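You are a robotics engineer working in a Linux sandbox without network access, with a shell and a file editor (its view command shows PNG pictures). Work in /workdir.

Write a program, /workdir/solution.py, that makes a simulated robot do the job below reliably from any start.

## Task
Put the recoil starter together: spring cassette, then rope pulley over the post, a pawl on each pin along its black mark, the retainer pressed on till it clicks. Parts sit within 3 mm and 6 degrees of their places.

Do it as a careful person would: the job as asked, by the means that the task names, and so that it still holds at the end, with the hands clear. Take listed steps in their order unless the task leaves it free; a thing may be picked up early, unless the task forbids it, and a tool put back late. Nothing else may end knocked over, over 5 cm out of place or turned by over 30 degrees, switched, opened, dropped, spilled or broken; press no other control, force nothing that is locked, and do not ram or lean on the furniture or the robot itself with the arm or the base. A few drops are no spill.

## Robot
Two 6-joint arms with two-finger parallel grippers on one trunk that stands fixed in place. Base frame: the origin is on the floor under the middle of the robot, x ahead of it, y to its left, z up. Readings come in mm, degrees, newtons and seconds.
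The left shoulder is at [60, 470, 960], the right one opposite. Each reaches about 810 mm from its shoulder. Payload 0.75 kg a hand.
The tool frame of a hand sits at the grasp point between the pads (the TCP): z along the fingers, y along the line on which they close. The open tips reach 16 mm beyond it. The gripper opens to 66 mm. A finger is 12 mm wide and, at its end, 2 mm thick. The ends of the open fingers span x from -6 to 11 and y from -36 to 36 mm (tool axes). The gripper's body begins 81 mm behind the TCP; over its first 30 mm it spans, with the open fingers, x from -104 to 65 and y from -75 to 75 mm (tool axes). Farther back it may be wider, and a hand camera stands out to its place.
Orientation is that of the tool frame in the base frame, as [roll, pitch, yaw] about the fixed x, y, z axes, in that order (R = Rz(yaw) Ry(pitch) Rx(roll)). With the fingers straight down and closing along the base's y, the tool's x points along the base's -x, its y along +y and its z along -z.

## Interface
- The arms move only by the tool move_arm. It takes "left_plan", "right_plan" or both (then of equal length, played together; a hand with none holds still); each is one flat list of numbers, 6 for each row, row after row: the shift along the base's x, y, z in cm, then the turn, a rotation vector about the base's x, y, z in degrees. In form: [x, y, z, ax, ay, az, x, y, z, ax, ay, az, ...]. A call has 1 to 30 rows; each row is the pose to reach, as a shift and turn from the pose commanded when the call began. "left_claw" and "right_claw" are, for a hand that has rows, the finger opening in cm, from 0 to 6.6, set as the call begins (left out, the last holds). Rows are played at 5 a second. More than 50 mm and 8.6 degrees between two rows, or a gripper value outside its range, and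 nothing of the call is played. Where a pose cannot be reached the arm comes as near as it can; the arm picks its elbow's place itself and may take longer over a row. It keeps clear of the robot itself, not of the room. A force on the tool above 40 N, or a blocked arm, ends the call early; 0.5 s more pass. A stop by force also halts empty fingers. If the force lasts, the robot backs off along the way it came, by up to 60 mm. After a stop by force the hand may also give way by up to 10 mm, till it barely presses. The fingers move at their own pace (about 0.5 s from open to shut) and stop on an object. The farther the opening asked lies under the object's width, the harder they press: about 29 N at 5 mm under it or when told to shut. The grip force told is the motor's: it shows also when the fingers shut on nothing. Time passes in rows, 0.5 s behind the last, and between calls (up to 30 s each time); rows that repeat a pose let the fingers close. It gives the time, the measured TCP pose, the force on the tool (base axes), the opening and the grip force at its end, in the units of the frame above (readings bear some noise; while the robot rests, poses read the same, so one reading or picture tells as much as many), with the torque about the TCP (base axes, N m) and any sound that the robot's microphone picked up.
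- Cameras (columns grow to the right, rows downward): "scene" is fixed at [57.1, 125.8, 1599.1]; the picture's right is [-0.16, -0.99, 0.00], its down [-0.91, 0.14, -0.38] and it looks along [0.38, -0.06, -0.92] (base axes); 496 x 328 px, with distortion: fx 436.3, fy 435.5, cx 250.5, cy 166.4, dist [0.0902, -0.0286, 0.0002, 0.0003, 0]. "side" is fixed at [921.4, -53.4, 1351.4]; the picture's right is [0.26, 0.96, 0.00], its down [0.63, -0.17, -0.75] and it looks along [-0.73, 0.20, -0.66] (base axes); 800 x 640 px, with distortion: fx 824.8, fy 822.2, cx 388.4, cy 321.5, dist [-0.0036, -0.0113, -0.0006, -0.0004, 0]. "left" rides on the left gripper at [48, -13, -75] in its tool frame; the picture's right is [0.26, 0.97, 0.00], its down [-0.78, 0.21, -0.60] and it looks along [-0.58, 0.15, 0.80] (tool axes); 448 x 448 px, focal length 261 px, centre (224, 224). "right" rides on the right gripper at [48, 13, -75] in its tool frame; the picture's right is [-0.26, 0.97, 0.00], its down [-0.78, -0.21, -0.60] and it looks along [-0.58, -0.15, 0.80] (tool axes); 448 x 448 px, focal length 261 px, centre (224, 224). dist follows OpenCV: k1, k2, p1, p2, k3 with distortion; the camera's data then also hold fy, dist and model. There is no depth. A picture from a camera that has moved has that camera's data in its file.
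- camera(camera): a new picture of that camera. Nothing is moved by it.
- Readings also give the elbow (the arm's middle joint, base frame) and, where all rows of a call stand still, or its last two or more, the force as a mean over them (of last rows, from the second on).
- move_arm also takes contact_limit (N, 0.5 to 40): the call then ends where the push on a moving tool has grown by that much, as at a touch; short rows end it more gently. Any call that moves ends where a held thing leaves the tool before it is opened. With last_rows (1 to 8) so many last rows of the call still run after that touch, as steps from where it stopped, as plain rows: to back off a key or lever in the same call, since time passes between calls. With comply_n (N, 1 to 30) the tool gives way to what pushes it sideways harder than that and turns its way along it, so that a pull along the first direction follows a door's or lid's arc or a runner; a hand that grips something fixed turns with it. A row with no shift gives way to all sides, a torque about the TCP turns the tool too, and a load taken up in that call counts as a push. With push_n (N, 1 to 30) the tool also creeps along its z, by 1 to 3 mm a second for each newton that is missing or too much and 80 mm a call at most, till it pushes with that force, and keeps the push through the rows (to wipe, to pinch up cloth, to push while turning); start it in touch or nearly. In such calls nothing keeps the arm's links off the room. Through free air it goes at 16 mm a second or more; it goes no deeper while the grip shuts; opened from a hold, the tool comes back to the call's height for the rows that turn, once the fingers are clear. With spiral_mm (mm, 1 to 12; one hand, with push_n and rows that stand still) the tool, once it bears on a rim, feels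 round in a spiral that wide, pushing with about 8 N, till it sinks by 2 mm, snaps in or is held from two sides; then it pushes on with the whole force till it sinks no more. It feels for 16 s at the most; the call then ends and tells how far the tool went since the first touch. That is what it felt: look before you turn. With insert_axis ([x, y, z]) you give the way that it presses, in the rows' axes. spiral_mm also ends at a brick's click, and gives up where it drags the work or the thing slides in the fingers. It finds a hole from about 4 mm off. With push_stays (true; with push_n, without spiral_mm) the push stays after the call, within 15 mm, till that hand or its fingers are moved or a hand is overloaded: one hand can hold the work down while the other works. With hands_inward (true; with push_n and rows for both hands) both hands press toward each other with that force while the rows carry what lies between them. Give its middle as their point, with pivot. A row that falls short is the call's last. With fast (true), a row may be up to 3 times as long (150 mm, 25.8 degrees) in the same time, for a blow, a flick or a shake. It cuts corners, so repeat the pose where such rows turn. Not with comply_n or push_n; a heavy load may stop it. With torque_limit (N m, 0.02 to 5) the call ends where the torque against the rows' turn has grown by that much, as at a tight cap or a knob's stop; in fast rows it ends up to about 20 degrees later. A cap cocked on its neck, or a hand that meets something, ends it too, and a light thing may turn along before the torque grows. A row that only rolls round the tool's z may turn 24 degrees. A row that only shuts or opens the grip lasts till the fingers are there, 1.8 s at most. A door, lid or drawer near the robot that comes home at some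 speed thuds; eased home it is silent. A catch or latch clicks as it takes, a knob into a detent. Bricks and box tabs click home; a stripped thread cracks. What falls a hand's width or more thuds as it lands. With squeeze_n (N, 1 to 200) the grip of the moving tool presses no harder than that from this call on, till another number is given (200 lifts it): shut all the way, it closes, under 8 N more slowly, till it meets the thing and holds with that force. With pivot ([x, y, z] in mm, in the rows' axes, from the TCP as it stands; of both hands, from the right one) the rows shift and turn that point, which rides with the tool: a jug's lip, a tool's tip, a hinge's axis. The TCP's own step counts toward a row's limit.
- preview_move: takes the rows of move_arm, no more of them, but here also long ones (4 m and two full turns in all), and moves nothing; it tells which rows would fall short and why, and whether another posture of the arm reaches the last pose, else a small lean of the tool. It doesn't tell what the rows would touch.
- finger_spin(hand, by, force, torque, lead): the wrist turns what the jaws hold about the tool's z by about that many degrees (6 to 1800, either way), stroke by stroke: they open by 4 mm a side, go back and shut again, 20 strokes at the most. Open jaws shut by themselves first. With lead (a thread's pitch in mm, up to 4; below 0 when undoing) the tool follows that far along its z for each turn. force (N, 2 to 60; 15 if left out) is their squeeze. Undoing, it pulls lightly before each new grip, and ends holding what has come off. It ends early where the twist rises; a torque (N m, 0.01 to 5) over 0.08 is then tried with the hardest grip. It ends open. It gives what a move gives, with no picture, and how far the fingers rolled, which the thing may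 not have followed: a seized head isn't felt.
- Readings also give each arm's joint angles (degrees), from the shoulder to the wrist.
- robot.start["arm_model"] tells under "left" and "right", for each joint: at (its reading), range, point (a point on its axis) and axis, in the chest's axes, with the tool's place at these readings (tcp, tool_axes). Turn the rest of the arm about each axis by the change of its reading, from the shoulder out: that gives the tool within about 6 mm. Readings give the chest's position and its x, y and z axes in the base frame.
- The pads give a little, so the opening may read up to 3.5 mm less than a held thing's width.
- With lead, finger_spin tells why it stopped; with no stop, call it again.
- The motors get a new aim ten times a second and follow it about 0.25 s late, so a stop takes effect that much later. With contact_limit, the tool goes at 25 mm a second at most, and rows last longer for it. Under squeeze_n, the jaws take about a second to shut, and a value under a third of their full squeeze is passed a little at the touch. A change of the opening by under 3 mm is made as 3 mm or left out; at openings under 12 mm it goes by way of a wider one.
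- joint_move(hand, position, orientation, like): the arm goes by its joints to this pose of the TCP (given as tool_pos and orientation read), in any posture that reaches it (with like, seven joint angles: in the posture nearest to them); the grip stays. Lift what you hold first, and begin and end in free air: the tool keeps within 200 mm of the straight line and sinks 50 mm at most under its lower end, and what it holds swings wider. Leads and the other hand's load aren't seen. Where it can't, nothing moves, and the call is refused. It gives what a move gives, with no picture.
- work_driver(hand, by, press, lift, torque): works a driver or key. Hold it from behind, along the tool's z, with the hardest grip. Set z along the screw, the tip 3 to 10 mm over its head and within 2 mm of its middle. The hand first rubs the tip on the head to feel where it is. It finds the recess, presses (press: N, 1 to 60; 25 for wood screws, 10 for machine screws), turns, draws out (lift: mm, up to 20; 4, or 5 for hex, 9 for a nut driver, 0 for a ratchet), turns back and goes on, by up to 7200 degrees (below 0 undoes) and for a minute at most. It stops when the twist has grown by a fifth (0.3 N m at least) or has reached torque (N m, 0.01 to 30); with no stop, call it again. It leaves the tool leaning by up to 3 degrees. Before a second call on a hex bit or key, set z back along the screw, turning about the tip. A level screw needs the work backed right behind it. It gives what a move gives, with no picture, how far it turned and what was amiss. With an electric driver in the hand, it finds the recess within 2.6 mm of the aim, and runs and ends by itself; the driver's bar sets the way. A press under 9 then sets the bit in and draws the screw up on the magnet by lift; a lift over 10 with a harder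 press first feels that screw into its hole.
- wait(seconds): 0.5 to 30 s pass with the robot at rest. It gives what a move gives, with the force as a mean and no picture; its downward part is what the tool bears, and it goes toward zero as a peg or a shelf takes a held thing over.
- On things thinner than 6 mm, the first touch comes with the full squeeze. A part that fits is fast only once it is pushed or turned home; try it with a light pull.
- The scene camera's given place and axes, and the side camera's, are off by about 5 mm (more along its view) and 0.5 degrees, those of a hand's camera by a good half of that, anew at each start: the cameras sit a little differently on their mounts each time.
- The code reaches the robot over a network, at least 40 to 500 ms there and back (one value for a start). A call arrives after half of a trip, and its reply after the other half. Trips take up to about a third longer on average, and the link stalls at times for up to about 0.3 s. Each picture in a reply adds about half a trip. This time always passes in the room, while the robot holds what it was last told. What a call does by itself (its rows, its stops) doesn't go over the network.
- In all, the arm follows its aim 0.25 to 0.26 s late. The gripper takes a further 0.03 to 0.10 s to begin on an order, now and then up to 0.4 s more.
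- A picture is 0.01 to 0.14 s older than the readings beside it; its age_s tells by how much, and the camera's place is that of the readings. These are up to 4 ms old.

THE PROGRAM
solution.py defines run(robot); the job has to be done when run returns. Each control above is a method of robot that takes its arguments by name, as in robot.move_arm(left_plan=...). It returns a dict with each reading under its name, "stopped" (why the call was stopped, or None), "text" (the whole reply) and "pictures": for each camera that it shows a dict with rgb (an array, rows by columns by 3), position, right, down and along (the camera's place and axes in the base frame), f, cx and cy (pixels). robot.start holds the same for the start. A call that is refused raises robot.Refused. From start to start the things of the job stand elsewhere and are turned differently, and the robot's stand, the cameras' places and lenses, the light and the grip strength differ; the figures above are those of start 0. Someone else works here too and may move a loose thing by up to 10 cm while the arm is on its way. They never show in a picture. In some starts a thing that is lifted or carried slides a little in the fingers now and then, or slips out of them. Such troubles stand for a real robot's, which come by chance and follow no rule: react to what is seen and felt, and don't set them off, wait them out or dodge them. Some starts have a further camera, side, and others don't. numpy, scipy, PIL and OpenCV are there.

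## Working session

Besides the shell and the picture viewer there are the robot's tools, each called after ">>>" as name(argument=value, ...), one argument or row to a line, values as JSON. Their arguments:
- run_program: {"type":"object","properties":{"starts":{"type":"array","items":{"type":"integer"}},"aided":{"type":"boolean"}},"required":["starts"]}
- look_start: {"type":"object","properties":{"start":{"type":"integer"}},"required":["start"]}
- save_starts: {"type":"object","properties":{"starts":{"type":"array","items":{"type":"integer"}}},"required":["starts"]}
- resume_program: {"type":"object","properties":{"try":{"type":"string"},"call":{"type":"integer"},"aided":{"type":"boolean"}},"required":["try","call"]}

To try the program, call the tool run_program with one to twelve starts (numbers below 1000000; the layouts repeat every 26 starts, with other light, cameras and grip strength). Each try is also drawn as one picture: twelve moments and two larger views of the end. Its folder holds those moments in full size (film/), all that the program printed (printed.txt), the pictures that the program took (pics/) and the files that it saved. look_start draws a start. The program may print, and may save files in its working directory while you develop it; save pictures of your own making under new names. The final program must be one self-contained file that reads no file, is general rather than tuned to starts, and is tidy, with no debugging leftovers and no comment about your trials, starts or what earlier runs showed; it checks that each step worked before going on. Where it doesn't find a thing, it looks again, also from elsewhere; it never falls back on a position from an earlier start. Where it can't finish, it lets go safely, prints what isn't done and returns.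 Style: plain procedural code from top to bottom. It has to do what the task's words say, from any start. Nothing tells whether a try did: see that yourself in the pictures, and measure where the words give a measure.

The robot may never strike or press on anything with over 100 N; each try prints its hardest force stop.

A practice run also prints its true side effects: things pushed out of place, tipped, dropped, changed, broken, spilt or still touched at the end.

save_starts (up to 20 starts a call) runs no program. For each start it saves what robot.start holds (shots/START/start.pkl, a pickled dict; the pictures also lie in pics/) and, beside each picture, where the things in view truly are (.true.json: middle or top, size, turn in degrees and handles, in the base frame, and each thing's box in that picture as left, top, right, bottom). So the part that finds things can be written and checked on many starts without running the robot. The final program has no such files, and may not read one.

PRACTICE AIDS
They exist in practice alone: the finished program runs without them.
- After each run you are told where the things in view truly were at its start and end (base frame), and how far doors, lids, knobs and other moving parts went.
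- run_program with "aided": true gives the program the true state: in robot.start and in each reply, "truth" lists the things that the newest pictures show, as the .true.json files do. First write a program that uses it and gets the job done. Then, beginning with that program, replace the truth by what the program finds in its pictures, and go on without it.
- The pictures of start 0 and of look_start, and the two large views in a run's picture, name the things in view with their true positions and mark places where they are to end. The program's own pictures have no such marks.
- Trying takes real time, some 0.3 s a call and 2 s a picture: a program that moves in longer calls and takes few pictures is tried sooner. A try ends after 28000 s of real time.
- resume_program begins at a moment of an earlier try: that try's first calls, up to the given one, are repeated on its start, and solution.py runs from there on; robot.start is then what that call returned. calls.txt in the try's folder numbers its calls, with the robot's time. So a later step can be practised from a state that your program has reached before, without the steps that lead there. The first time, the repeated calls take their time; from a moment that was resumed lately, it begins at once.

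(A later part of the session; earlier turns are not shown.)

```bash
cd /workdir; wc -l src/*.py; cat src/a_geo.py src/b_move.py
```

```text
  117 src/a_geo.py
  175 src/b_move.py
  296 src/c_see.py
  121 src/d_find.py
  122 src/e_plan.py
  267 src/f_look.py
  555 src/g_job.py
  108 src/x_exp1.py
   17 src/x_exp2.py
   15 src/x_exp3.py
   35 src/x_exp4.py
   30 src/x_exp5.py
   56 src/z_dev.py
 1914 total
"""Assemble a recoil starter: spring cassette, rope pulley, two pawls, retainer.

Poses are 4x4 matrices in the base frame, lengths are in mm, angles in degrees.
A part's frame stands on its underside, on the axis of its hole.
"""
from itertools import product
from types import SimpleNamespace

import cv2
import numpy as np
from numpy.linalg import inv, norm
from scipy.optimize import least_squares
from scipy.spatial.transform import Rotation

# ------------------------------------------------------------------ the robot

SHOULDER = {"left": np.array([60.0, 470, 960]), "right": np.array([60.0, -470, 960])}
UPPER_ARM, FOREARM, HAND = (59.55, 0, 300), 300.0, 199.7
WRIST_REACH = 592.0
WORK_RANGE = np.array([(-165, -95, 30, -70, 14, -165), (165, 68, 165, 70, 116, 165)])
FULL_RANGE = np.array([(-172, -100, 20, -85, 8, -173), (172, 69.5, 172, 85, 122, 173)])
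MOST_SAG = np.array([1.2, 3, 3.5, 5, 4, 5])
FRICTION = np.array([0.30, 0.90, 0.35, 0, 0, 0])            # a moving joint trails by this
GIVE = np.array([0.08, 0.012, 0.014, 0.3, 0.09, 0.3])       # how soft the joints are
FINGERTIP = np.array([3.3, 0, 16.3])                        # between the tips, tool frame
WIDE_OPEN = 66.0


class Failure(Exception):
    """A step has not worked."""


# ------------------------------------------------------------------ geometry

def pose(xyz=(0, 0, 0), yaw=0.0, pitch=0.0):
    """A shift, then a turn about z, then a turn about the new y."""
    a, b = np.radians(yaw), np.radians(pitch)
    ca, sa, cb, sb = np.cos(a), np.sin(a), np.cos(b), np.sin(b)
    return np.array([[ca * cb, -sa, ca * sb, xyz[0]],
                     [sa * cb, ca, sa * sb, xyz[1]],
                     [-sb, 0, cb, xyz[2]],
                     [0, 0, 0, 1]])


def rigid(rotation, position):
    result = np.eye(4)
    result[:3, :3], result[:3, 3] = rotation, position
    return result


def from_vector(vector):
    """The pose of six numbers: a shift and a rotation vector."""
    return rigid(Rotation.from_rotvec(vector[3:], degrees=True).as_matrix(), vector[:3])


def to_vector(frame):
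    return np.r_[frame[:3, 3], Rotation.from_matrix(frame[:3, :3]).as_rotvec(degrees=True)]


def carry_points(frame, points):
    return np.asarray(points) @ frame[:3, :3].T + frame[:3, 3]


def raised(frame, height):
    return pose((0, 0, height)) @ frame


def wrap(angle):
    return (angle + 180) % 360 - 180


def bearing(vector):
    return np.degrees(np.arctan2(vector[1], vector[0]))


def heading(angle):
    return np.stack([np.cos(np.radians(angle)), np.sin(np.radians(angle))], -1)


def yaw_of(frame):
    return bearing(frame[:, 0])


def lean_of(frame):
    return np.degrees(np.arccos(np.clip(frame[2, 2], -1, 1)))


def level(frame, height=0.0):
    """The frame set upright, turned about the point of its axis at this height."""
    return pose(carry_points(frame, (0, 0, height)) - (0, 0, height), yaw_of(frame))


def apart(first, second):
    """Distance of two frames, seen from above."""
    return norm(first[:2, 3] - second[:2, 3])


def forward(side, q):
    """Tool pose for waist, shoulder, elbow, forearm roll, wrist pitch and wrist roll."""
    return (pose(SHOULDER[side], q[0], q[1]) @ pose(UPPER_ARM, 0, q[2])
            @ pose((0, 0, FOREARM), q[3], q[4]) @ pose((0, 0, HAND), q[5]))


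def backward(side, tool):
    """Joint angles for a tool pose; beyond reach the elbow comes out straight."""
    wrist = tool[:3, 3] - HAND * tool[:3, 2] - SHOULDER[side]
    upper, crank = norm(UPPER_ARM), np.arctan2(UPPER_ARM[0], UPPER_ARM[2])
    cosine = (wrist @ wrist - upper ** 2 - FOREARM ** 2) / (2 * upper * FOREARM)
    bend = np.arccos(np.clip(cosine, -1, 1))
    lift = (np.arctan2(norm(wrist[:2]), wrist[2]) - crank
            - np.arctan2(FOREARM * np.sin(bend), upper + FOREARM * np.cos(bend)))
    waist, shoulder, elbow = bearing(wrist), np.degrees(lift), np.degrees(bend + crank)
    rest = pose(yaw=waist, pitch=shoulder + elbow)[:3, :3].T @ tool[:3, :3]
    return np.array([waist, shoulder, elbow, bearing(rest[:, 2]), lean_of(rest),
                     bearing((-rest[2, 0], rest[2, 1]))])


# ------------------------------------------------------------------ moving an arm

def new_arm(robot, side):
    """An arm's state. offsets: true minus read joint angles; sag: commanded minus read;
    base: the shift that makes its measurements agree with the other arm's."""
    arm = SimpleNamespace(robot=robot, side=side, offsets=np.zeros(6), base=np.eye(4), sag=np.zeros(6), rests=1,
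                          calibrated=False, parked=False, grasp=None, clicked=False)
    take_reading(arm, robot.start)
    arm.command = forward(side, arm.joints)
    arm.mount = arm.given_mount = inv(arm.command) @ prepare(robot.start["pictures"][side]).camera
    return arm


def take_reading(arm, reply):
    turn = Rotation.from_euler("xyz", reply[arm.side + "_orientation"], degrees=True)
    arm.joints = backward(arm.side, rigid(turn.as_matrix(), reply[arm.side + "_tool_pos"]))
    arm.opening = reply[arm.side + "_gripper_width"]
    sounds = reply.get("text", "").partition("heard")[2]
    arm.clicked |= "snap" in sounds or "click" in sounds
    arm.reply = reply


def steady_joints(arm):
    """The joint readings without the wrist's tremor round its command."""
    return np.r_[arm.joints[:3], (backward(arm.side, arm.command) - arm.sag)[3:]]


def tool_at(arm, q):
    """Where the tool truly is when the joints read so."""
    return arm.base @ forward(arm.side, q + arm.offsets)


def tool_of(arm):
    return tool_at(arm, arm.joints)


def joints_for(arm, tool):
    """What the joints read when the tool truly has this pose."""
    return backward(arm.side, inv(arm.base) @ tool) - arm.offsets


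def send(arm, commands, **options):
    """Play commanded poses, in calls of at most 30 rows."""
    for first in range(0, len(commands), 30):
        rows, batch = [], commands[first:first + 30]
        for command in batch:
            turn = Rotation.from_matrix(command[:3, :3] @ arm.command[:3, :3].T)
            rows += [*(command[:3, 3] - arm.command[:3, 3]) / 10, *turn.as_rotvec(degrees=True)]
        reply = arm.robot.move_arm(**{arm.side + "_plan": [float(v) for v in rows]}, **options)
        take_reading(arm, reply)
        arm.command = batch[-1]
        if reply["stopped"] or "out of reach" in reply["text"]:
            hold_still(arm)
            raise Failure(f"the {arm.side} arm was stopped: {reply['stopped'] or 'out of reach'}")


def hold_still(arm):
    """A stop leaves the commanded pose unknown: command the arm anew to stay where it is."""
    arm.command = forward(arm.side, np.clip(arm.joints + arm.sag, *FULL_RANGE))
    turn = Rotation.from_matrix(arm.command[:3, :3]).as_euler("xyz", degrees=True)
    take_reading(arm, arm.robot.joint_move(hand=arm.side, position=arm.command[:3, 3].tolist(),
                                           orientation=turn.tolist(), like=arm.reply[arm.side + "_joint angles"]))


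def follow(arm, path, free=True):
    """Run through joint angles, leading each joint by its friction and its sag.
    In free air, the sag is learnt anew from where the joints come to rest."""
    start = last = arm.joints
    way, commands = np.zeros(6), [arm.command]
    for q in path:
        moving = np.abs(q - last) > 0.04
        way, last = np.where(moving, np.sign(q - last), way), np.where(moving, q, last)
        command = forward(arm.side, np.clip(q + arm.sag + way * FRICTION, *FULL_RANGE))
        change = to_vector(inv(commands[-1]) @ command)
        rows = int(max(norm(change[:3]) / 45, norm(change[3:]) / 8)) + 1
        commands += [commands[-1] @ from_vector(change * (k + 1) / rows) for k in range(rows)]
    send(arm, commands[1:])
    note.moves.append((arm.side, start, path, way, backward(arm.side, arm.command), arm.joints, free))
    if free:
        if norm((tool_of(arm) - tool_at(arm, path[-1]))[:3, 3]) > 35:
            hold_still(arm)
            raise Failure(f"the {arm.side} arm has fallen short")
        arm.rests = 1 if np.abs(last - start).max() > 4 else min(arm.rests + 1, 4)
        trust = np.r_[(way[:3] != 0) * max(0.7, 1 / arm.rests), [1 / arm.rests] * 3]
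        arm.sag += trust * (backward(arm.side, arm.command) - arm.joints - way * FRICTION - arm.sag)
        arm.sag = arm.sag.clip(-MOST_SAG, MOST_SAG)


def line(side, start, goal, step=30.0):
    """Tool poses from start to goal. The wrist goes straight and the hand turns the way
    that its roll joint allows; the steps are short at both ends."""
    ends = []
    for tool in (start, goal):
        wrist = tool[:3, 3] - HAND * tool[:3, 2]
        angles = Rotation.from_matrix(tool[:3, :3] * [-1, 1, -1]).as_euler("ZYX", degrees=True)
        waist = bearing(wrist - SHOULDER[side])
        ends.append(np.r_[wrist[:2], tool[2, 3], waist + wrap(angles[0] - waist), angles[1:]])
    change = ends[1] - ends[0]
    count = int(1.5 * max(norm(change[:3]), 5 * norm(change[3:])) / step) + 2
    shares = (1 - np.cos(np.pi * np.arange(1, count + 1) / count)) / 2
    states = ends[0] + np.outer(shares, change)
    turns = Rotation.from_euler("ZYX", states[:, 3:], degrees=True).as_matrix() * [-1, 1, -1]
    return [rigid(turn, (*(state[:2] + HAND * turn[:2, 2]), state[2]))
            for state, turn in zip(states, turns)]


def move(arm, *goals, step=30.0, free=True):
    """Go through true tool poses in straight lines."""
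    stops = [tool_of(arm), *goals]
    tools = [tool for a, b in zip(stops, stops[1:]) for tool in line(arm.side, a, b, step)]
    follow(arm, [joints_for(arm, tool) for tool in tools], free)


def set_opening(arm, opening, **options):
    send(arm, [arm.command] * 3, **{arm.side + "_claw": float(opening) / 10}, **options)


def miss(arm, q, goal, point):
    """By how much a point of the tool and the tool's turn miss the goal at these joints."""
    tool = tool_at(arm, q)
    turn = Rotation.from_matrix(goal[:3, :3] @ tool[:3, :3].T).as_rotvec(degrees=True)
    return np.r_[carry_points(goal, point) - carry_points(tool, point), turn]


def effects(arm, q, point):
    """What a degree of each joint does to a point of the tool and to the tool's turn."""
    return -np.array([miss(arm, q + unit, tool_at(arm, q), point) for unit in np.eye(6)]).T


def step_toward(arm, goal, point, across, upright):
    """Joint angles that take a point of the tool to its goal nearby. The three big joints move in
    jerks, so only those are used that are worth moving, given the errors allowed across and upright."""
    q, scale, options = steady_joints(arm), np.array([across, across, upright, 1.2, 1.2, 1.5]), []
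    error, effect = miss(arm, q, goal, point) / scale, effects(arm, q, point) / scale[:, None]
    for big in product((False, True), repeat=3):
        used, change = np.array([*big, True, True, True]), np.zeros(6)
        change[used] = np.linalg.lstsq(effect[:, used], error, rcond=None)[0]
        options.append((norm(error - effect @ change) ** 2 + norm(0.1 * effect[:, :3] * big) ** 2, change))
    return q + min(options, key=lambda option: option[0])[1]


def settle(arm, goal, point=FINGERTIP, across=1.0, upright=2.0):
    """Bring a point of the tool to its goal, within the given errors."""
    for _ in range(8):
        error = miss(arm, steady_joints(arm), goal, point)
        if arm.rests > 2 and norm(error[:2]) < across and abs(error[2]) < upright and norm(error[3:]) < 2.2:
            return
        follow(arm, [step_toward(arm, goal, point, across, upright)])
    note('  UNSETTLED', miss(arm, arm.joints, goal, point))
    if norm(miss(arm, arm.joints, goal, point)[:3]) > 6:
        raise Failure(f"the {arm.side} hand does not get to its goal")


def lower(arm, goal, point, beyond, entry=0.0):
    """Let a point of the tool straight down until it is so far beyond its goal, or is held up.
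    The shoulder sinks in jerks, so the other joints are set for the height of entry, where
    the aim has to be exact. Gives the height at which the point is left over the goal."""
    height = wanted = -miss(arm, arm.joints, goal, point)[2]
    while height > 0.6 - beyond and wanted > height - 7:
        wanted -= np.clip(height + beyond, 1, 3)
        exact = max(entry, height - 5) if height > entry - 1.5 else max(0, height - 1.5)
        q = step_toward(arm, raised(goal, exact), point, 0.5, 1.0)
        q[1] += (wanted + miss(arm, q, goal, point)[2]) / effects(arm, q, point)[2, 1]
        follow(arm, [q], free=False)
        height = -miss(arm, arm.joints, goal, point)[2]
        note('    z', wanted, -miss(arm, arm.joints, goal, point)[:3], arm.reply[arm.side + '_force'], arm.opening)
    return height


def relax(arm):
    """Stop pressing, and stay."""
    tremor = np.clip(arm.joints - steady_joints(arm), -0.3, 0.3)
    send(arm, [forward(arm.side, arm.joints - tremor + arm.sag)] * 2)
```

```bash
cd /workdir; cat src/c_see.py
```

```text
# ------------------------------------------------------------------ the parts

BENCH_HEIGHT = 702.0        # each arm is calibrated to read the bench so
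PIN_RADIUS, MARK_ANGLE = 17.0, 101.9
PAWL_HEAD, PAWL_TIP, PAWL_LENGTH = 6.1, 2.55, 19.0
PAWL_TAPER = np.degrees(np.arcsin((PAWL_HEAD - PAWL_TIP) / PAWL_LENGTH))
PINS = [pose(yaw=turn) @ pose((PIN_RADIUS, 0, 23), MARK_ANGLE) for turn in (0, 180)]

# upright cylinders that make up each thing: x, y, radius, bottom, top
BODY = {
    "housing": [(0, 0, 7, 0, 55), (0, 0, 57, 0, 23), (56, 32, 13, 0, 23), (-56, 32, 13, 0, 23), (0, -65, 13, 0, 23),
                (0, 74, 18, 0, 26), (22, 77, 15, 0, 26), (-22, 77, 15, 0, 26)],
    "post": [(0, 0, 7, 37, 46), (0, 0, 4.5, 46, 55)],
    "cassette": [(0, 0, 27.5, 0, 10)],
    "pulley": [(0, 0, 39, 0, 13.3), (0, 0, 26.6, 13, 23), (17, 0, 2.5, 23, 32), (-17, 0, 2.5, 23, 32)],
    "pawl": [(0, 0, 6.2, 0, 9), (7, 0, 5, 0, 9), (13, 0, 3.9, 0, 9), (19, 0, 2.7, 0, 9)],
    "retainer": [(0, 0, 21, 0, 3), (0, 0, 11, 3, 14)],
}

# An edge is a row of: point, tangent, outward direction, colour channel, sign of the
# channel's step outward (0: either), and the side of the thing on which it shows.
LIGHT, RED, WARM = 0, 1, 2
ANY, NEAR, FAR, FOOT = range(4)


def outline(points, outward, z, channel, sign, side=ANY):
    ones = np.ones(len(points))
    return np.c_[points, z * ones, -outward[:, 1], outward[:, 0], 0 * ones, outward, 0 * ones,
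                 np.outer(ones, (channel, sign, side))]


def ring(radius, count):
    outward = heading((np.arange(count) + 0.5) * 360 / count)
    return radius * outward, outward


def teardrop(head, tip, length, frame=np.eye(4), count=12):
    flank = np.degrees(np.arccos((head - tip) / length))
    shares = (np.arange(count) + 0.5) / count
    round_tip = flank * np.linspace(-0.85, 0.85, count // 2 + 1)
    angles = np.r_[flank + shares * (360 - 2 * flank), round_tip, [flank] * count, [-flank] * count]
    along = np.r_[np.zeros(count), np.ones(len(round_tip)), shares, shares][:, None]
    points = along * (length, 0) + (head + (tip - head) * along) * heading(angles)
    return points @ frame[:2, :2].T + frame[:2, 3], heading(angles) @ frame[:2, :2].T


def vents():
    along = np.array([39.4, 42.7, 46, 39.4, 42.7, 46, 36.1, 49.35])
    outward = np.array([(0, 1)] * 3 + [(0, -1)] * 3 + [(-1, 0), (1, 0)])
    points = np.c_[along, 1.53 * outward[:, 1]]
    turns = [pose(yaw=angle)[:2, :2].T for angle in range(0, 360, 15)]
    return np.vstack([points @ t for t in turns]), np.vstack([outward @ t for t in turns])


def flanks(radius, heights, eye, channel):
    """The outlines of a dark upright cylinder as seen from the eye."""
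    spread = np.degrees(np.arccos(min(1, radius / norm(eye[:2]))))
    return np.array([(*radius * out, z, 0, 0, 1, *out, 0, channel, 1, ANY)
                     for out in heading(bearing(eye) + np.array([spread, -spread])) for z in heights])


EDGES = {
    "housing": np.vstack([
        outline(*ring(55.7, 72), 22, RED, -1, FAR), outline(*ring(55.7, 72), 22, LIGHT, 0, NEAR),
        outline(*ring(52.1, 72), 22, LIGHT, 1, FAR), outline(*ring(52.1, 72), 22, LIGHT, 0, NEAR),
        outline(*vents(), 4, RED, 1), outline(*ring(3.3, 12), 55, LIGHT, 0)]),
    "cassette": np.vstack([
        outline(*ring(27.4, 72), 10.2, LIGHT, 0, FAR), outline(*ring(27.5, 72), 0, LIGHT, 0, FOOT),
        outline(*ring(7.6, 32), 10.2, LIGHT, 1)]),
    "pulley": np.vstack([
        outline(*ring(38.9, 60), 13.3, LIGHT, 0), outline(*ring(26.6, 48), 23, LIGHT, -1),
        outline(*ring(7.6, 20), 23, LIGHT, 1),
        *[outline(*teardrop(6.6, 3.0, 18.9, pin), 23, LIGHT, 1) for pin in PINS]]),
    "pawl": np.vstack([
        outline(*teardrop(PAWL_HEAD, PAWL_TIP, PAWL_LENGTH), 9, WARM, -1, FAR),
        outline(*teardrop(PAWL_HEAD, PAWL_TIP, PAWL_LENGTH), 9, LIGHT, 0, NEAR),
        outline(*teardrop(PAWL_HEAD, PAWL_TIP, PAWL_LENGTH), 0, WARM, -1, FOOT),
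        outline(*ring(2.93, 16), 9, LIGHT, 1)]),
    "retainer": np.vstack([
        outline(*ring(20.9, 56), 2.9, WARM, -1, FAR), outline(*ring(20.9, 56), 2.9, LIGHT, 0, NEAR),
        outline(*ring(20.9, 56), 0, WARM, -1, FOOT), outline(*ring(10.95, 32), 14, LIGHT, 0),
        outline(*ring(10.95, 32), 2.9, LIGHT, 1, NEAR), outline(*ring(4.95, 20), 14, LIGHT, 1)]),
}

EDGES["coils"] = np.vstack([EDGES["cassette"], *[
    outline(*ring(11.35 + 1.991 * coil + 0.43 * sign, 16 + coil), 10.2, LIGHT, sign)
    for coil in range(8) for sign in (1, -1)]])

# edges of the left hand's open fingers in the tool frame: from, to, outward, samples
FINGER_LINES = [
    ((10.09, -33.4, 14.47), (20.04, -40, -20.22), (1, 0, 0), 14),
    ((6.32, -32.83, 16.3), (0.38, -32.76, 16.3), (0, 1, 0), 6),
    ((-1.67, -33, 13.72), (-6.17, -33, -40.1), (-1, 0, 0), 14),
    ((8.67, 35.3, 16.49), (17.72, 40, -16.47), (1, 0, 0), 14),
    ((6.08, 32.66, 16.3), (0.32, 32.65, 16.3), (0, -1, 0), 6),
    ((-2.4, 33, 11.77), (-11.28, 33, -30.85), (-1, 0, 0), 14)]
EDGES["left"] = np.array([(*point, *np.subtract(b, a) / norm(np.subtract(b, a)), *out, LIGHT, 1, ANY)
                          for a, b, out, count in FINGER_LINES for point in np.linspace(a, b, count)])
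EDGES["right"] = EDGES["left"] * [1, -1, 1, 1, -1, 1, 1, -1, 1, 1, 1, 1]
FINGER = np.array([(-1.9, 0, 16.4), (8.4, 0, 16.4), (8.4, 2, 16.4), (-23, 5.6, -50), (29, 11, -50),
                   (18, 30, -50), (-23, 30, -50)])


def visible_edges(kind, eye):
    """The edges of a thing that it does not hide itself from an eye in its own frame."""
    edges = EDGES[kind]
    if kind == "housing":
        edges = np.vstack([edges, flanks(7, np.linspace(7, 42, 12), eye, RED)])
    elif kind == "retainer":
        edges = np.vstack([edges, flanks(10.95, np.linspace(5, 12, 5), eye, LIGHT)])
    flat, z, sight = edges[:, :2], edges[:, 2:3], eye - edges[:, :3]
    facing = (sight * edges[:, 6:9]).sum(1) / norm(sight, axis=1)
    shown = np.choose(edges[:, 11].astype(int), [True, facing > 0.15, facing < 0, facing >= 0])
    slope = sight[:, :2] / sight[:, 2:]
    if kind == "housing":
        shown &= (z[:, 0] > 21) | (norm(flat + slope * (22 - z), axis=1) < 51)
    for x, y, radius, bottom, top in {"housing": BODY["housing"][:1], "pulley": BODY["pulley"][1:],
                                      "retainer": BODY["retainer"][1:]}.get(kind, []):
        offset = flat - (x, y)
        rise = -(offset * slope).sum(1, keepdims=True) / ((slope ** 2).sum(1, keepdims=True) + 1e-9)
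        rise = np.clip(rise, np.maximum(bottom - z, 0), np.maximum(top - z, 0))
        shown &= ~((z[:, 0] < top - 1) & (norm(offset, axis=1) > radius + 0.7)
                   & (norm(offset + slope * rise, axis=1) < radius + 0.7))
    return edges[shown]


# ------------------------------------------------------------------ measuring in pictures

def prepare(raw):
    """A picture with its camera's pose, its colour channels and a mask of hidden pixels."""
    u, _, vt = np.linalg.svd(np.c_[raw["right"], raw["down"], raw["along"]])
    red, green, blue = cv2.split((raw["rgb"].astype(np.float32) / 255) ** 2.2)
    return SimpleNamespace(
        rgb=raw["rgb"], camera=rigid(u @ vt, raw["position"]), hidden=np.zeros(red.shape, np.uint8),
        focal=np.array([raw["f"], raw.get("fy", raw["f"])]), dist=raw.get("dist", (0, 0)),
        centre=np.array([raw["cx"], raw["cy"]]) - 0.5,
        channels=[(red + green + blue) / 3, red - (green + blue) / 2, red - 2 * blue])


def project(picture, frame, points):
    """The pixels of points that are given in a frame."""
    seen = carry_points(inv(picture.camera) @ frame, points)
    flat = seen[..., :2] / np.maximum(seen[..., 2:], 1)
    square = np.minimum((flat ** 2).sum(-1, keepdims=True), 2)
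    return flat * (1 + picture.dist[0] * square + picture.dist[1] * square ** 2) * picture.focal + picture.centre


def hide_hull(mask, pixels):
    hull = cv2.convexHull(np.round(pixels).astype(np.int32))
    cv2.fillConvexPoly(mask, hull, 1)
    cv2.polylines(mask, [hull], True, 1, 5)


def behind(picture, *things):
    """A copy of the picture in which what these things cover counts as hidden."""
    copy = SimpleNamespace(**{**vars(picture), "hidden": picture.hidden.copy()})
    for kind, frame in things:
        for x, y, radius, bottom, top in BODY[kind]:
            points = [(*point, z) for point in ring(radius, 24)[0] + (x, y) for z in (bottom, top)]
            hide_hull(copy.hidden, project(picture, frame, points))
    return copy


def hand_picture(arm):
    """A new picture of an arm's camera, with the fingers hidden."""
    picture = prepare(arm.robot.camera(camera=arm.side)["pictures"][arm.side])
    tool = tool_of(arm)
    picture.camera = tool @ arm.mount
    for way in (1, -1):
        finger = (FINGER + (0, arm.opening / 2 + (1.2 if arm.grasp else 0), 0)) * (1, way, 1)
        hide_hull(picture.hidden, project(picture, tool, finger))
    return picture


def edges_in_view(picture, kind, frame):
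    """A thing's edges that can be seen, with their pixels and outward normals in the picture."""
    edges = visible_edges(kind, (inv(frame) @ picture.camera)[:3, 3])
    pixels, ahead, outside = (project(picture, frame, edges[:, :3] + step)
                              for step in (0, 0.01 * edges[:, 3:6], 0.01 * edges[:, 6:9]))
    normals = (ahead - pixels)[:, ::-1] * (-1, 1)
    normals /= norm(normals, axis=1, keepdims=True) + 1e-12
    normals[(normals * (outside - pixels)).sum(1) < 0] *= -1
    keep = ((pixels > 4) & (pixels < np.array(picture.hidden.shape[::-1]) - 5)).all(1)
    columns, rows = np.round(pixels[keep]).astype(int).T
    keep[keep] = picture.hidden[rows, columns] == 0
    return edges[keep], pixels[keep], normals[keep]


def seek_edges(picture, edges, pixels, normals, reach):
    """For each edge, how far along its normal the picture shows it, and how clearly."""
    steps, index = np.arange(-reach - 1, reach + 1.01, 0.5), np.arange(len(edges))
    samples = 0
    for aside in (-0.7, 0, 0.7):
        grid = (pixels + aside * normals[:, ::-1] * (-1, 1))[:, None] + normals[:, None] * steps[:, None]
        samples += np.stack([cv2.remap(channel, grid.astype(np.float32), None, cv2.INTER_CUBIC)
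                             for channel in picture.channels]) / 3
    profile = samples[edges[:, 9].astype(int), index]
    slope = (profile[:, 2:] - profile[:, :-2]) / (samples[LIGHT].mean(1, keepdims=True) + 0.01)
    slope = np.where(edges[:, 10:11] == 0, np.abs(slope), slope * edges[:, 10:11])
    middle = slope[:, 1:-1]
    merit = ((middle >= slope[:, 2:]) & (middle > slope[:, :-2])) * np.sqrt(np.maximum(middle, 0))
    best = (merit * np.exp(-0.5 * (steps[2:-2] / reach) ** 2)).argmax(1)
    before, peak, after = (slope[index, best + k] for k in range(3))
    found = merit.max(1) > 0
    offsets = steps[best + 2] + 0.25 * (before - after) / np.minimum(before - 2 * peak + after, -1e-9)
    return np.where(found, offsets, 0), np.where(found, peak, 0)


def doubts(*spreads, yaw=0):
    """How far a guess may be off along and round three axes, which are its own turned by yaw,
    as the matrix that measures an error in these units."""
    return np.kron(np.eye(2), pose(yaw=-yaw)[:3, :3]) / np.array(spreads)[:, None]


def fit(picture, kind, guess, doubt, reaches=(5, 3, 2, 2, 1.5, 1.5), start=None):
    """Draw a thing's pose onto its edges in the picture. Gives the pose and its quality:
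    the share of edges that agree, less if the pose has strayed from the guess beyond doubt."""
    frame = guess if start is None else start
    for reach in reaches:
        edges, pixels, normals = edges_in_view(picture, kind, frame)
        if len(edges) < 20:
            return guess, 0.0
        offsets, strength = seek_edges(picture, edges, pixels, normals, reach)
        shift = np.stack([((project(picture, frame, edges[:, :3] + 0.01 * axis) - pixels) * normals).sum(1)
                          for axis in np.eye(3)], 1) / 0.01
        effect = np.c_[shift, np.radians(np.cross(edges[:, :3], shift))]
        pull, strayed = (0.4 * reach) ** 2 * doubt.T @ doubt, to_vector(inv(guess) @ frame)
        trust, change = np.clip(strength / 0.15, 0, 1) * (strength > 0.03), np.zeros(6)
        for power in (1, 1, 1, 2, 2, 2):
            weights = trust / (1 + ((offsets - effect @ change) / (reach / 4)) ** 2) ** power
            change = np.linalg.solve(effect.T * weights @ effect + pull, effect.T * weights @ offsets - pull @ strayed)
        frame = frame @ from_vector(change)
    excess = max(0, norm(doubt @ to_vector(inv(guess) @ frame)) - 2.5)
    return frame, np.mean((np.abs(offsets - effect @ change) < 0.7) & (trust > 0)) - 0.15 * excess


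def search(picture, kind, guess, span, yaws=(0,)):
    """Slide and turn a thing in its plane; gives the few poses at which its edges match best."""
    light = cv2.GaussianBlur(picture.channels[LIGHT], (0, 0), 4) + 0.01
    slopes = np.stack([np.dstack(np.gradient(cv2.GaussianBlur(channel, (0, 0), 1.6))[::-1])
                       for channel in picture.channels]) / light[..., None]
    slopes *= (picture.hidden == 0)[..., None] / np.sqrt((slopes ** 2).sum(-1, keepdims=True) + 0.0016)
    steps = np.linspace(-span, span, 2 * int(span / 1.2) + 1)
    shifts = np.array([(x, y, 0) for x in steps for y in steps])
    scores = np.full((len(yaws), len(shifts)), -1.0)
    for row, yaw in zip(scores, yaws):
        frame = guess @ pose(yaw=yaw)
        edges, _, normals = edges_in_view(picture, kind, frame)
        if len(edges):
            pixels = np.round(project(picture, frame, edges[:, :3] + shifts[:, None])).astype(int)
            pixels = pixels.clip(0, np.array(light.shape[::-1]) - 1)
            match = (slopes[edges[:, 9].astype(int), pixels[..., 1], pixels[..., 0]] * normals).sum(-1)
            row[:] = np.where(edges[:, 10] == 0, np.abs(match) / 2, match * edges[:, 10]).sum(1) / (len(edges) + 20)
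    found = []
    while len(found) < 3 and scores.max() > -2:
        turn, shift = np.unravel_index(scores.argmax(), scores.shape)
        found.append(guess @ pose(yaw=yaws[turn]) @ pose(shifts[shift]))
        scores[np.outer(np.abs(np.array(yaws) - yaws[turn]) < 25, norm(shifts - shifts[shift], axis=1) < 3)] = -2
    return found


def best_fit(fits):
    return max(fits, key=lambda found: found[1])


def close_fit(picture, kind, guess, doubt):
    """Fit a thing near a good guess. From close by, the cassette's coils help its faint outline."""
    found = fit(picture, kind, guess, doubt)
    if kind != "cassette" or norm(picture.camera[:3, 3] - guess[:3, 3]) > 205:
        return found
    return best_fit([fit(picture, "coils", guess, doubt, (2, 1.5, 1.5, 1.5), start @ pose((x, y, 0)))
                     for start in (guess, found[0]) for x, y in ((0, 0), (1, 0), (-1, 0), (0, 1), (0, -1))])


def wide_fit(picture, kind, guess, span, doubt, yaws=(0,)):
    """Search for a thing round a rough guess, then fit it."""
    best = guess, 0.0
    for candidate in search(picture, kind, guess, span, yaws):
        if best[1] < 0.85:
            best = best_fit([best, close_fit(picture, kind, candidate, doubt)])
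    return best


def find_mount(arm, pictures):
    """The camera's true place on the hand, from the edges of the open fingers. These are dark
    and stay put, so they stand out in the lightest pixels of several pictures."""
    lightest = SimpleNamespace(**vars(pictures[0]))
    lightest.camera, lightest.hidden = arm.given_mount, 0 * lightest.hidden
    lightest.channels = [np.max([picture.channels[LIGHT] for picture in pictures], 0)]
    doubt = doubts(4, 4, 4, 0.3, 0.3, 0.3)
    fingers, quality = best_fit([fit(lightest, arm.side, pose(shift), doubt, (10, 6, 4, 2, 1.5))
                                 for shift in product((0, -5, 5), repeat=3)])
    note('mount', quality, to_vector(fingers))
    return inv(fingers) @ arm.given_mount, quality
```

```bash
cd /workdir; sed -n 1,330p src/g_job.py
```

```text
# ------------------------------------------------------------------ planning

# For each part: its seat's height in the housing, and how far over the seat its hole gets tight.
SEAT = {"cassette": 4.0, "pulley": 14.0, "pawl": 37.0, "retainer": 47.0}
ENTRY = {"cassette": 42.0, "pulley": 32.0, "pawl": 9.0, "retainer": 8.0}
HOVER = 64.0                # things are carried this high, over the housing's post


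def grips(kind, to_seat=True):
    """Ways to hold a part: the tool's pose on it before and after the fingers shut, the opening
    to come with and the width held. To be seated, a pawl is held across its head with its inner flank
    flat on a pad, or the finger would not fit in beside the post. Else it may be taken askew or by its ends."""
    height, opening, width = {"cassette": (1.5, 66, 54.4), "pulley": (14.5, 66, 52.0),
                              "pawl": (3.5, 42, 10.5), "retainer": (6.0, 46, 20.5)}[kind]
    ways = [(0, spin, 0, width, 0) for spin in range(0, 360, 15)]
    if kind == "pawl":
        ways = [(0, spin + side * PAWL_TAPER, side * skew, width, (skew / 15) ** 2) for spin in (0, 180)
                for side, skew in ([(-1, 0)] if to_seat else product((-1, 1), (0, 22, 44)))]
        if not to_seat:
            ways += [(7.7, spin, 0, 26.0, 24) for spin in (85, 90, 95, 265, 270, 275)]
    holds = []
    for (along, spin, skew, width, risk), tilt in product(ways, range(-40, 55, 5)):
        corner = 5 * abs(np.sin(np.radians(tilt)))
        tips = max(height, 1 + corner) if kind == "pawl" else height + corner
        shut = pose((along, 0, tips), spin, 180 - tilt) @ pose(-FINGERTIP)
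        holds.append(SimpleNamespace(pose=pose(yaw=skew) @ shut, shut=shut, opening=opening, width=width,
                                     tilt=tilt, risk=risk))
    return holds


def seats(world, kind):
    """Where a part may go: its base, and its place on that."""
    if kind != "pawl":
        return [(world.housing, pose((0, 0, SEAT[kind]), yaw)) for yaw in range(0, 360, 15)]
    taken = [pawl.place for pawl in seated(world, "pawl")]
    return [(world.pulley, pin) for pin in PINS if all(apart(pin, place) > 10 for place in taken)]


def pin_of(pawl):
    return min(PINS, key=lambda pin: apart(pin, pawl.place))


def off_mark(pawl):
    return yaw_of(inv(pin_of(pawl)) @ pawl.place)


def seat_price(world, arm, frame, grip, solids):
    """The cost of holding a part at its seat. The camera judges best from straight above,
    and an outstretched arm is unsteady."""
    elbow = joints_for(arm, raised(frame @ grip.pose, 30))[2]
    return (cost(world, arm, frame @ grip.pose, HAND_POINTS, solids) + ((grip.tilt + 26) / 45) ** 2
            + (max(0, 58 - elbow) / 8) ** 2)


def seat_options(world, arm, thing):
    """For each grip that will do, the easiest seat: price, grip, base and place."""
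    solids, options, known = cylinders(others(world, thing)), [], {}
    places = [(base, place, base.pose @ place) for base, place in seats(world, thing.kind)]
    sequel = [0] * len(places)
    if thing.kind == "pulley":
        sequel = [min(50, *(seat_price(world, other, frame @ PINS[0], grip, solids)
                            for other in world.arms for grip in grips("pawl")[::2])) for _, _, frame in places]
    for grip in grips(thing.kind):
        prices = []
        for (_, _, frame), extra in zip(places, sequel):
            key = tuple(np.round(frame @ grip.pose, 2).ravel())
            if key not in known:
                known[key] = seat_price(world, arm, frame, grip, solids)
            prices.append(known[key] + 2 * extra)
        if min(prices) < np.inf:
            options.append((min(prices) - 2 * min(sequel), grip, *places[np.argmin(prices)][:2]))
    return options


def pick_price(world, arm, thing, grip):
    solids = cylinders(others(world, thing))
    on_assembly = apart(thing.pose, world.housing.pose) < 25
    points = HAND_POINTS if on_assembly else hand_points(grip.opening)
    return (cost(world, arm, thing.pose @ grip.pose, points, solids) + grip.risk
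            + 0.7 * (not arm.calibrated) + 2 * world.failures * world.chance.random())


def free_spots(world, thing):
    """Spots with room for a part, where the bench is known to be: between the things on it."""
    corners = [other.pose[:2, 3] for other in world.things if other.pose is not None] + world.stands
    hull = cv2.convexHull(np.array(corners + list(world.clutter[:3, :2]), np.float32))
    solids = np.vstack([cylinders(others(world, thing)), world.clutter])
    return [spot for spot in GRID[::10, ::10].reshape(-1, 2)
            if cv2.pointPolygonTest(hull, tuple(map(float, spot)), True) > RADIUS[thing.kind] - 15
            and (norm(solids[:, :2] - spot, axis=1) - solids[:, 2]).min() > RADIUS[thing.kind] + 28]


def resting_place(world, arm):
    """Where an arm can put back what it holds: where that came from, or near there."""
    thing, grasp = arm.grasp.thing, arm.grasp
    points, solids = hand_points(grasp.width + 16, (thing.kind, grasp.pose)), cylinders(others(world, thing))
    home = thing.home[:2, 3]
    frames = [pose((*spot, BENCH_HEIGHT), yaw_of(thing.home) + turn)
              for spot in [home] + sorted(free_spots(world, thing), key=lambda spot: norm(spot - home))[:40]
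              for turn in range(0, 360, 30)]
    return min(frames, key=lambda frame: cost(world, arm, frame @ inv(grasp.pose), points, solids)
               + norm(frame[:2, 3] - home) / 30)


def plan_relay(world, thing, endings):
    """The easiest way to set a part down where an arm can take it on to its seat."""
    solids, spots, best = cylinders(others(world, thing)), free_spots(world, thing), (np.inf,)
    for arm, (finisher, options) in product(world.arms, endings):
        picks = sorted(((pick_price(world, arm, thing, grip), grip) for grip in grips(thing.kind, False)),
                       key=lambda pick: pick[0])[:12]
        options = sorted(options, key=lambda option: option[0])[:12]
        if not options or picks[0][0] + options[0][0] > best[0]:
            continue
        spots.sort(key=lambda spot: max(distance(arm, spot) - 40, distance(finisher, spot), 480)
                   + 0.1 * norm(spot - thing.pose[:2, 3]))
        for spot, yaw in product(spots[:12:2], range(0, 360, 20)):
            frame = pose((*spot, BENCH_HEIGHT), yaw)
            first, grip = min(((price + strain(arm, frame @ grip.shut), grip) for price, grip in picks),
                              key=lambda leg: leg[0])
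            second, last = min(((option[0] + strain(finisher, frame @ option[1].pose), option[1])
                                for option in options), key=lambda leg: leg[0])
            price = first / 2 + min(second, 30 + distance(finisher, spot) / 20) + 0.7 * (not finisher.calibrated)
            if price < best[0] and all(clearance(world, frame @ hold.shut, hand_points(hold.opening), solids) > 10
                                       for hold in (grip, last)):
                best = price, arm, grip, None, frame
    return best


def plan(world, thing):
    """The next move of a part: arm, grip, base and place; without a base, a stop on the bench."""
    endings = [(arm, seat_options(world, arm, thing)) for arm in world.arms]
    moves = [(price + pick_price(world, arm, thing, grip), arm, grip, base, place)
             for arm, options in endings for price, grip, base, place in options]
    best = min(moves, key=lambda option: option[0], default=(np.inf,))
    easiest = min([option[0] for _, options in endings for option in options], default=np.inf)
    if best[0] > easiest + 6:
        relay = plan_relay(world, thing, endings)
        note(' direct', best[0], 'relay', relay[0], 'easiest', easiest)
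        best = relay if relay[0] + 3 < best[0] else best
    if best[0] == np.inf:
        raise Failure(f"no arm can bring the {thing.kind} to its seat")
    note('PLAN', thing.kind, best[0], best[1].side, 'tilt', best[2].tilt, 'w', best[2].width, 'relay' if best[3] is None else 'seat', best[4][:2, 3], joints_for(best[1], thing.pose @ best[2].pose))
    return best[1:]


# ------------------------------------------------------------------ handling a part

def held_pose(arm):
    return tool_of(arm) @ arm.grasp.pose


def holding(arm):
    return arm.grasp is not None and abs(arm.opening - arm.grasp.width) < 4


def rise(arm, height=HOVER):
    """Lift the fingertips, or the underside of what they hold, to a height over the bench."""
    tool = tool_of(arm)
    lowest = held_pose(arm)[2, 3] if arm.grasp else carry_points(tool, FINGERTIP)[2] - 2
    if BENCH_HEIGHT + height - lowest > 3:
        move(arm, raised(tool, BENCH_HEIGHT + height - lowest), step=9)


def take(world, arm, thing, grip):
    """Come down on a part, looking on the way, grip it and lift it."""
    thing.measured = False
    set_opening(arm, grip.opening)
    travel(world, arm, raised(thing.pose @ grip.pose, max(35, BENCH_HEIGHT + HOVER - thing.pose[2, 3])))
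    floor = thing.pose[2, 3] if apart(thing.pose, world.housing.pose) < RADIUS["housing"] else BENCH_HEIGHT
    for height, span in ((22, 18), (0, 5)):
        picture = behind(hand_picture(arm), ("post", world.housing.pose))
        keep('over_' + thing.kind, arm, picture)
        found, quality = wide_fit(picture, thing.kind, raised(thing.pose, floor - thing.pose[2, 3]), span,
                                  ON_BENCH, NEAR_YAWS.get(thing.kind, (0,)))
        note('  over', quality, to_vector(inv(thing.pose) @ found), found[2, 3] - floor)
        if quality < SEEN:
            raise Failure(f"the {thing.kind} is not where it was")
        thing.pose = level(found)
        goal = thing.pose @ grip.pose
        move(arm, raised(goal, height + 14), raised(goal, height + 2), step=8)
    settle(arm, raised(goal, 2))
    lower(arm, goal, FINGERTIP, beyond=0)
    note('  grip at', miss(arm, arm.joints, goal, FINGERTIP))
    in_hand = inv(tool_of(arm)) @ thing.pose
    in_hand[1, 3] = inv(grip.shut)[1, 3]
    if thing.kind == "pawl":
        in_hand[:3, :3] = inv(grip.shut)[:3, :3]
    for squeeze in (6, 12) if thing.kind == "pawl" else (200, 200):
        set_opening(arm, 0, squeeze_n=squeeze)
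        note('  shut', arm.opening, arm.reply['time'])
    arm.grasp = SimpleNamespace(thing=thing, pose=in_hand, prior=in_hand, width=grip.width)
    if apart(thing.pose, world.housing.pose) > RADIUS["housing"]:
        thing.home = thing.pose
        world.stands.append(thing.pose[:2, 3])
    note('  width', arm.opening)
    if not holding(arm):
        raise Failure(f"the fingers have missed the {thing.kind}")
    rise(arm)
    picture = hand_picture(arm)
    keep('held_' + thing.kind, arm, picture)
    sight_held(arm, picture)


def sight_held(arm, picture):
    """Measure how the part lies in the fingers; it may have slid."""
    grasp, tool = arm.grasp, tool_of(arm)
    kind = grasp.thing.kind
    if not holding(arm):
        raise Failure(f"the {kind} has slipped out of the fingers")
    found, quality = close_fit(picture, kind, tool @ grasp.prior, doubts(1.5, 1.5, 0.7, 1, 1, 4))
    slid = best_fit([wide_fit(picture, kind, raised(tool @ grasp.prior, drop), 6, doubts(5, 5, 4, 8, 8, 12),
                              NEAR_YAWS.get(kind, (0,))) for drop in (0, -4)])
    note('  held', quality, to_vector(inv(tool @ grasp.prior) @ found), 'loose', slid[1], to_vector(inv(tool @ grasp.prior) @ slid[0]))
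    if slid[1] > quality + 0.12:
        found, quality = slid
        grasp.prior = inv(tool) @ found
    if quality < 0.4:
        keep('heldbad_' + kind, arm, picture)
        raise Failure(f"the {kind} lies badly in the fingers")
    grasp.pose = inv(tool) @ found


def at_height(picture, frame, height):
    """An upright frame, slid along the line of sight to its known height."""
    sight = frame[:3, 3] - picture.camera[:3, 3]
    return pose(sight * (height - frame[2, 3]) / sight[2]) @ frame


def sight_pawl(picture, guess, span, yaws):
    """The pose of a pawl that sits on its pin, or None."""
    found, quality = wide_fit(picture, "pawl", guess, span, doubts(2, 2, 1, 0.7, 0.7, 8), yaws)
    note('  pawl on pin', quality, to_vector(inv(guess) @ found))
    return at_height(picture, level(found, 9), guess[2, 3]) if quality > SEEN + 0.1 else None


def turned_to(frame, sightings):
    """The pulley's frame, turned so that its pins lie under the pawls that were seen."""
    turns = [wrap(bearing((inv(frame) @ found)[:, 3]) - bearing(pin_of(pawl)[:, 3])) for pawl, found in sightings]
    note('  by pawl', np.array(turns))
    return frame @ pose(yaw=np.mean(turns or [0]))


def sight_assembly(world, picture):
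    """Measure the housing and what is on it; the pulley turns freely, and so do the pawls.
    Gives the pawls that were seen."""
    housing = sight_housing(world, picture, doubts(8, 8, 1, 0.5, 0.5, 5))
    if housing is None:
        world.housing.measured = False
        raise Failure("the housing is not where it was")
    place_housing(world, level(housing, 46))
    pulley, pawls = world.pulley, seated(world, "pawl")
    if pulley.base is None:
        return []
    picture, sightings = behind(picture, ("post", world.housing.pose)), []
    for pawl in pawls:
        found = sight_pawl(picture, pawl.pose, 4.8, range(-30, 31, 6))
        if found is not None:
            sightings.append((pawl, found))
            pawl.pose = found
    guess = turned_to(pulley.pose, sightings)
    found, quality = wide_fit(behind(picture, *[("pawl", pawl.pose) for pawl in pawls]), "pulley", guess,
                              1.2, doubts(1, 1, 0.7, 0.5, 0.5, 8), (0,) if pawls else range(-24, 25, 3))
    note('  pulley q', quality, to_vector(inv(guess) @ found))
    found = at_height(picture, level(found, 23), guess[2, 3]) if quality > SEEN else guess
    if len(sightings) == 2:
        found = turned_to(found, sightings)
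    note('  pulley off', to_vector(inv(world.housing.pose) @ found)[:2], [np.round((inv(pin_of(pawl)) @ inv(found) @ frame)[:2, 3], 2) for pawl, frame in sightings])
    pulley.place = inv(world.housing.pose) @ found
    for pawl, frame in sightings:
        pawl.place = inv(found) @ frame
    place_housing(world, world.housing.pose)
    return [pawl for pawl, _ in sightings]


def aim(world, arm, base, place):
    """From one picture of both the part and its seat: the tool pose at which it sits."""
    picture, kind = hand_picture(arm), arm.grasp.thing.kind
    keep('aim_' + kind, arm, picture)
    sight_held(arm, picture)
    sight_assembly(world, behind(picture, (kind, held_pose(arm))))
    target = base.pose @ place
    if kind != "pawl":
        target = pose(target[:3, 3], yaw_of(held_pose(arm)))
    return target @ inv(arm.grasp.pose)


def release(arm):
    """Open the fingers and lift them away."""
    relax(arm)
    thing = arm.grasp.thing
    thing.pose, thing.measured, arm.grasp = level(held_pose(arm)), False, None
    set_opening(arm, min(WIDE_OPEN, arm.opening + (3.3 if thing.kind == "pawl" else 16)))
    keep('open_' + thing.kind, arm, hand_picture(arm))
    rise(arm, max(HOVER, thing.pose[2, 3] - BENCH_HEIGHT + 30))
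    set_opening(arm, WIDE_OPEN)


def put_down(world, arm, frame):
    """Set the held part on the bench."""
    goal = frame @ inv(arm.grasp.pose)
    travel(world, arm, raised(goal, HOVER))
    move(arm, raised(goal, 8), step=9)
    lower(arm, goal, arm.grasp.pose[:3, 3], beyond=2)
    release(arm)


def insert(world, arm, base, place):
    """Line the held part up over its post or pin and let it down; if it catches, try again."""
    kind, entry = arm.grasp.thing.kind, ENTRY[arm.grasp.thing.kind]
    travel(world, arm, raised(base.pose @ place @ inv(arm.grasp.pose), entry + 21))
    goal = aim(world, arm, base, place)
    move(arm, raised(goal, entry + 13), step=6)
    settle(arm, raised(goal, entry + 13), arm.grasp.pose[:3, 3], across=1.2)
    for along, across in ((0, 0), (0, 0), (0.9, 0), (-0.9, 0), (0, 0.9), (0, -0.9), (1.8, 0), (-1.8, 0)):
        shift = pose(pose(yaw=yaw_of(goal))[:3, :3] @ (along, across, 0))
        for _ in range(4):
            move(arm, raised(shift @ goal, entry + 4), step=3)
            settle(arm, raised(shift @ goal, entry + 4), arm.grasp.pose[:3, 3], across=0.5, upright=1.6)
            goal = aim(world, arm, base, place)
            error = miss(arm, steady_joints(arm), shift @ goal, arm.grasp.pose[:3, 3])
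            note('  lined', error)
            if norm(error[:2]) < 1 and norm(error[3:]) < 3:
                break
        height = lower(arm, shift @ goal, arm.grasp.pose[:3, 3], -1.8 if kind == "pawl" else 4, entry)
        note('  LOWERED', kind, height)
        if height < {"pawl": 4, "retainer": 5}.get(kind, 2.5):
            return
        move(arm, raised(tool_of(arm), entry + 4 - height), step=4, free=False)
        goal = aim(world, arm, base, place)
    raise Failure(f"the {kind} does not go on")
```

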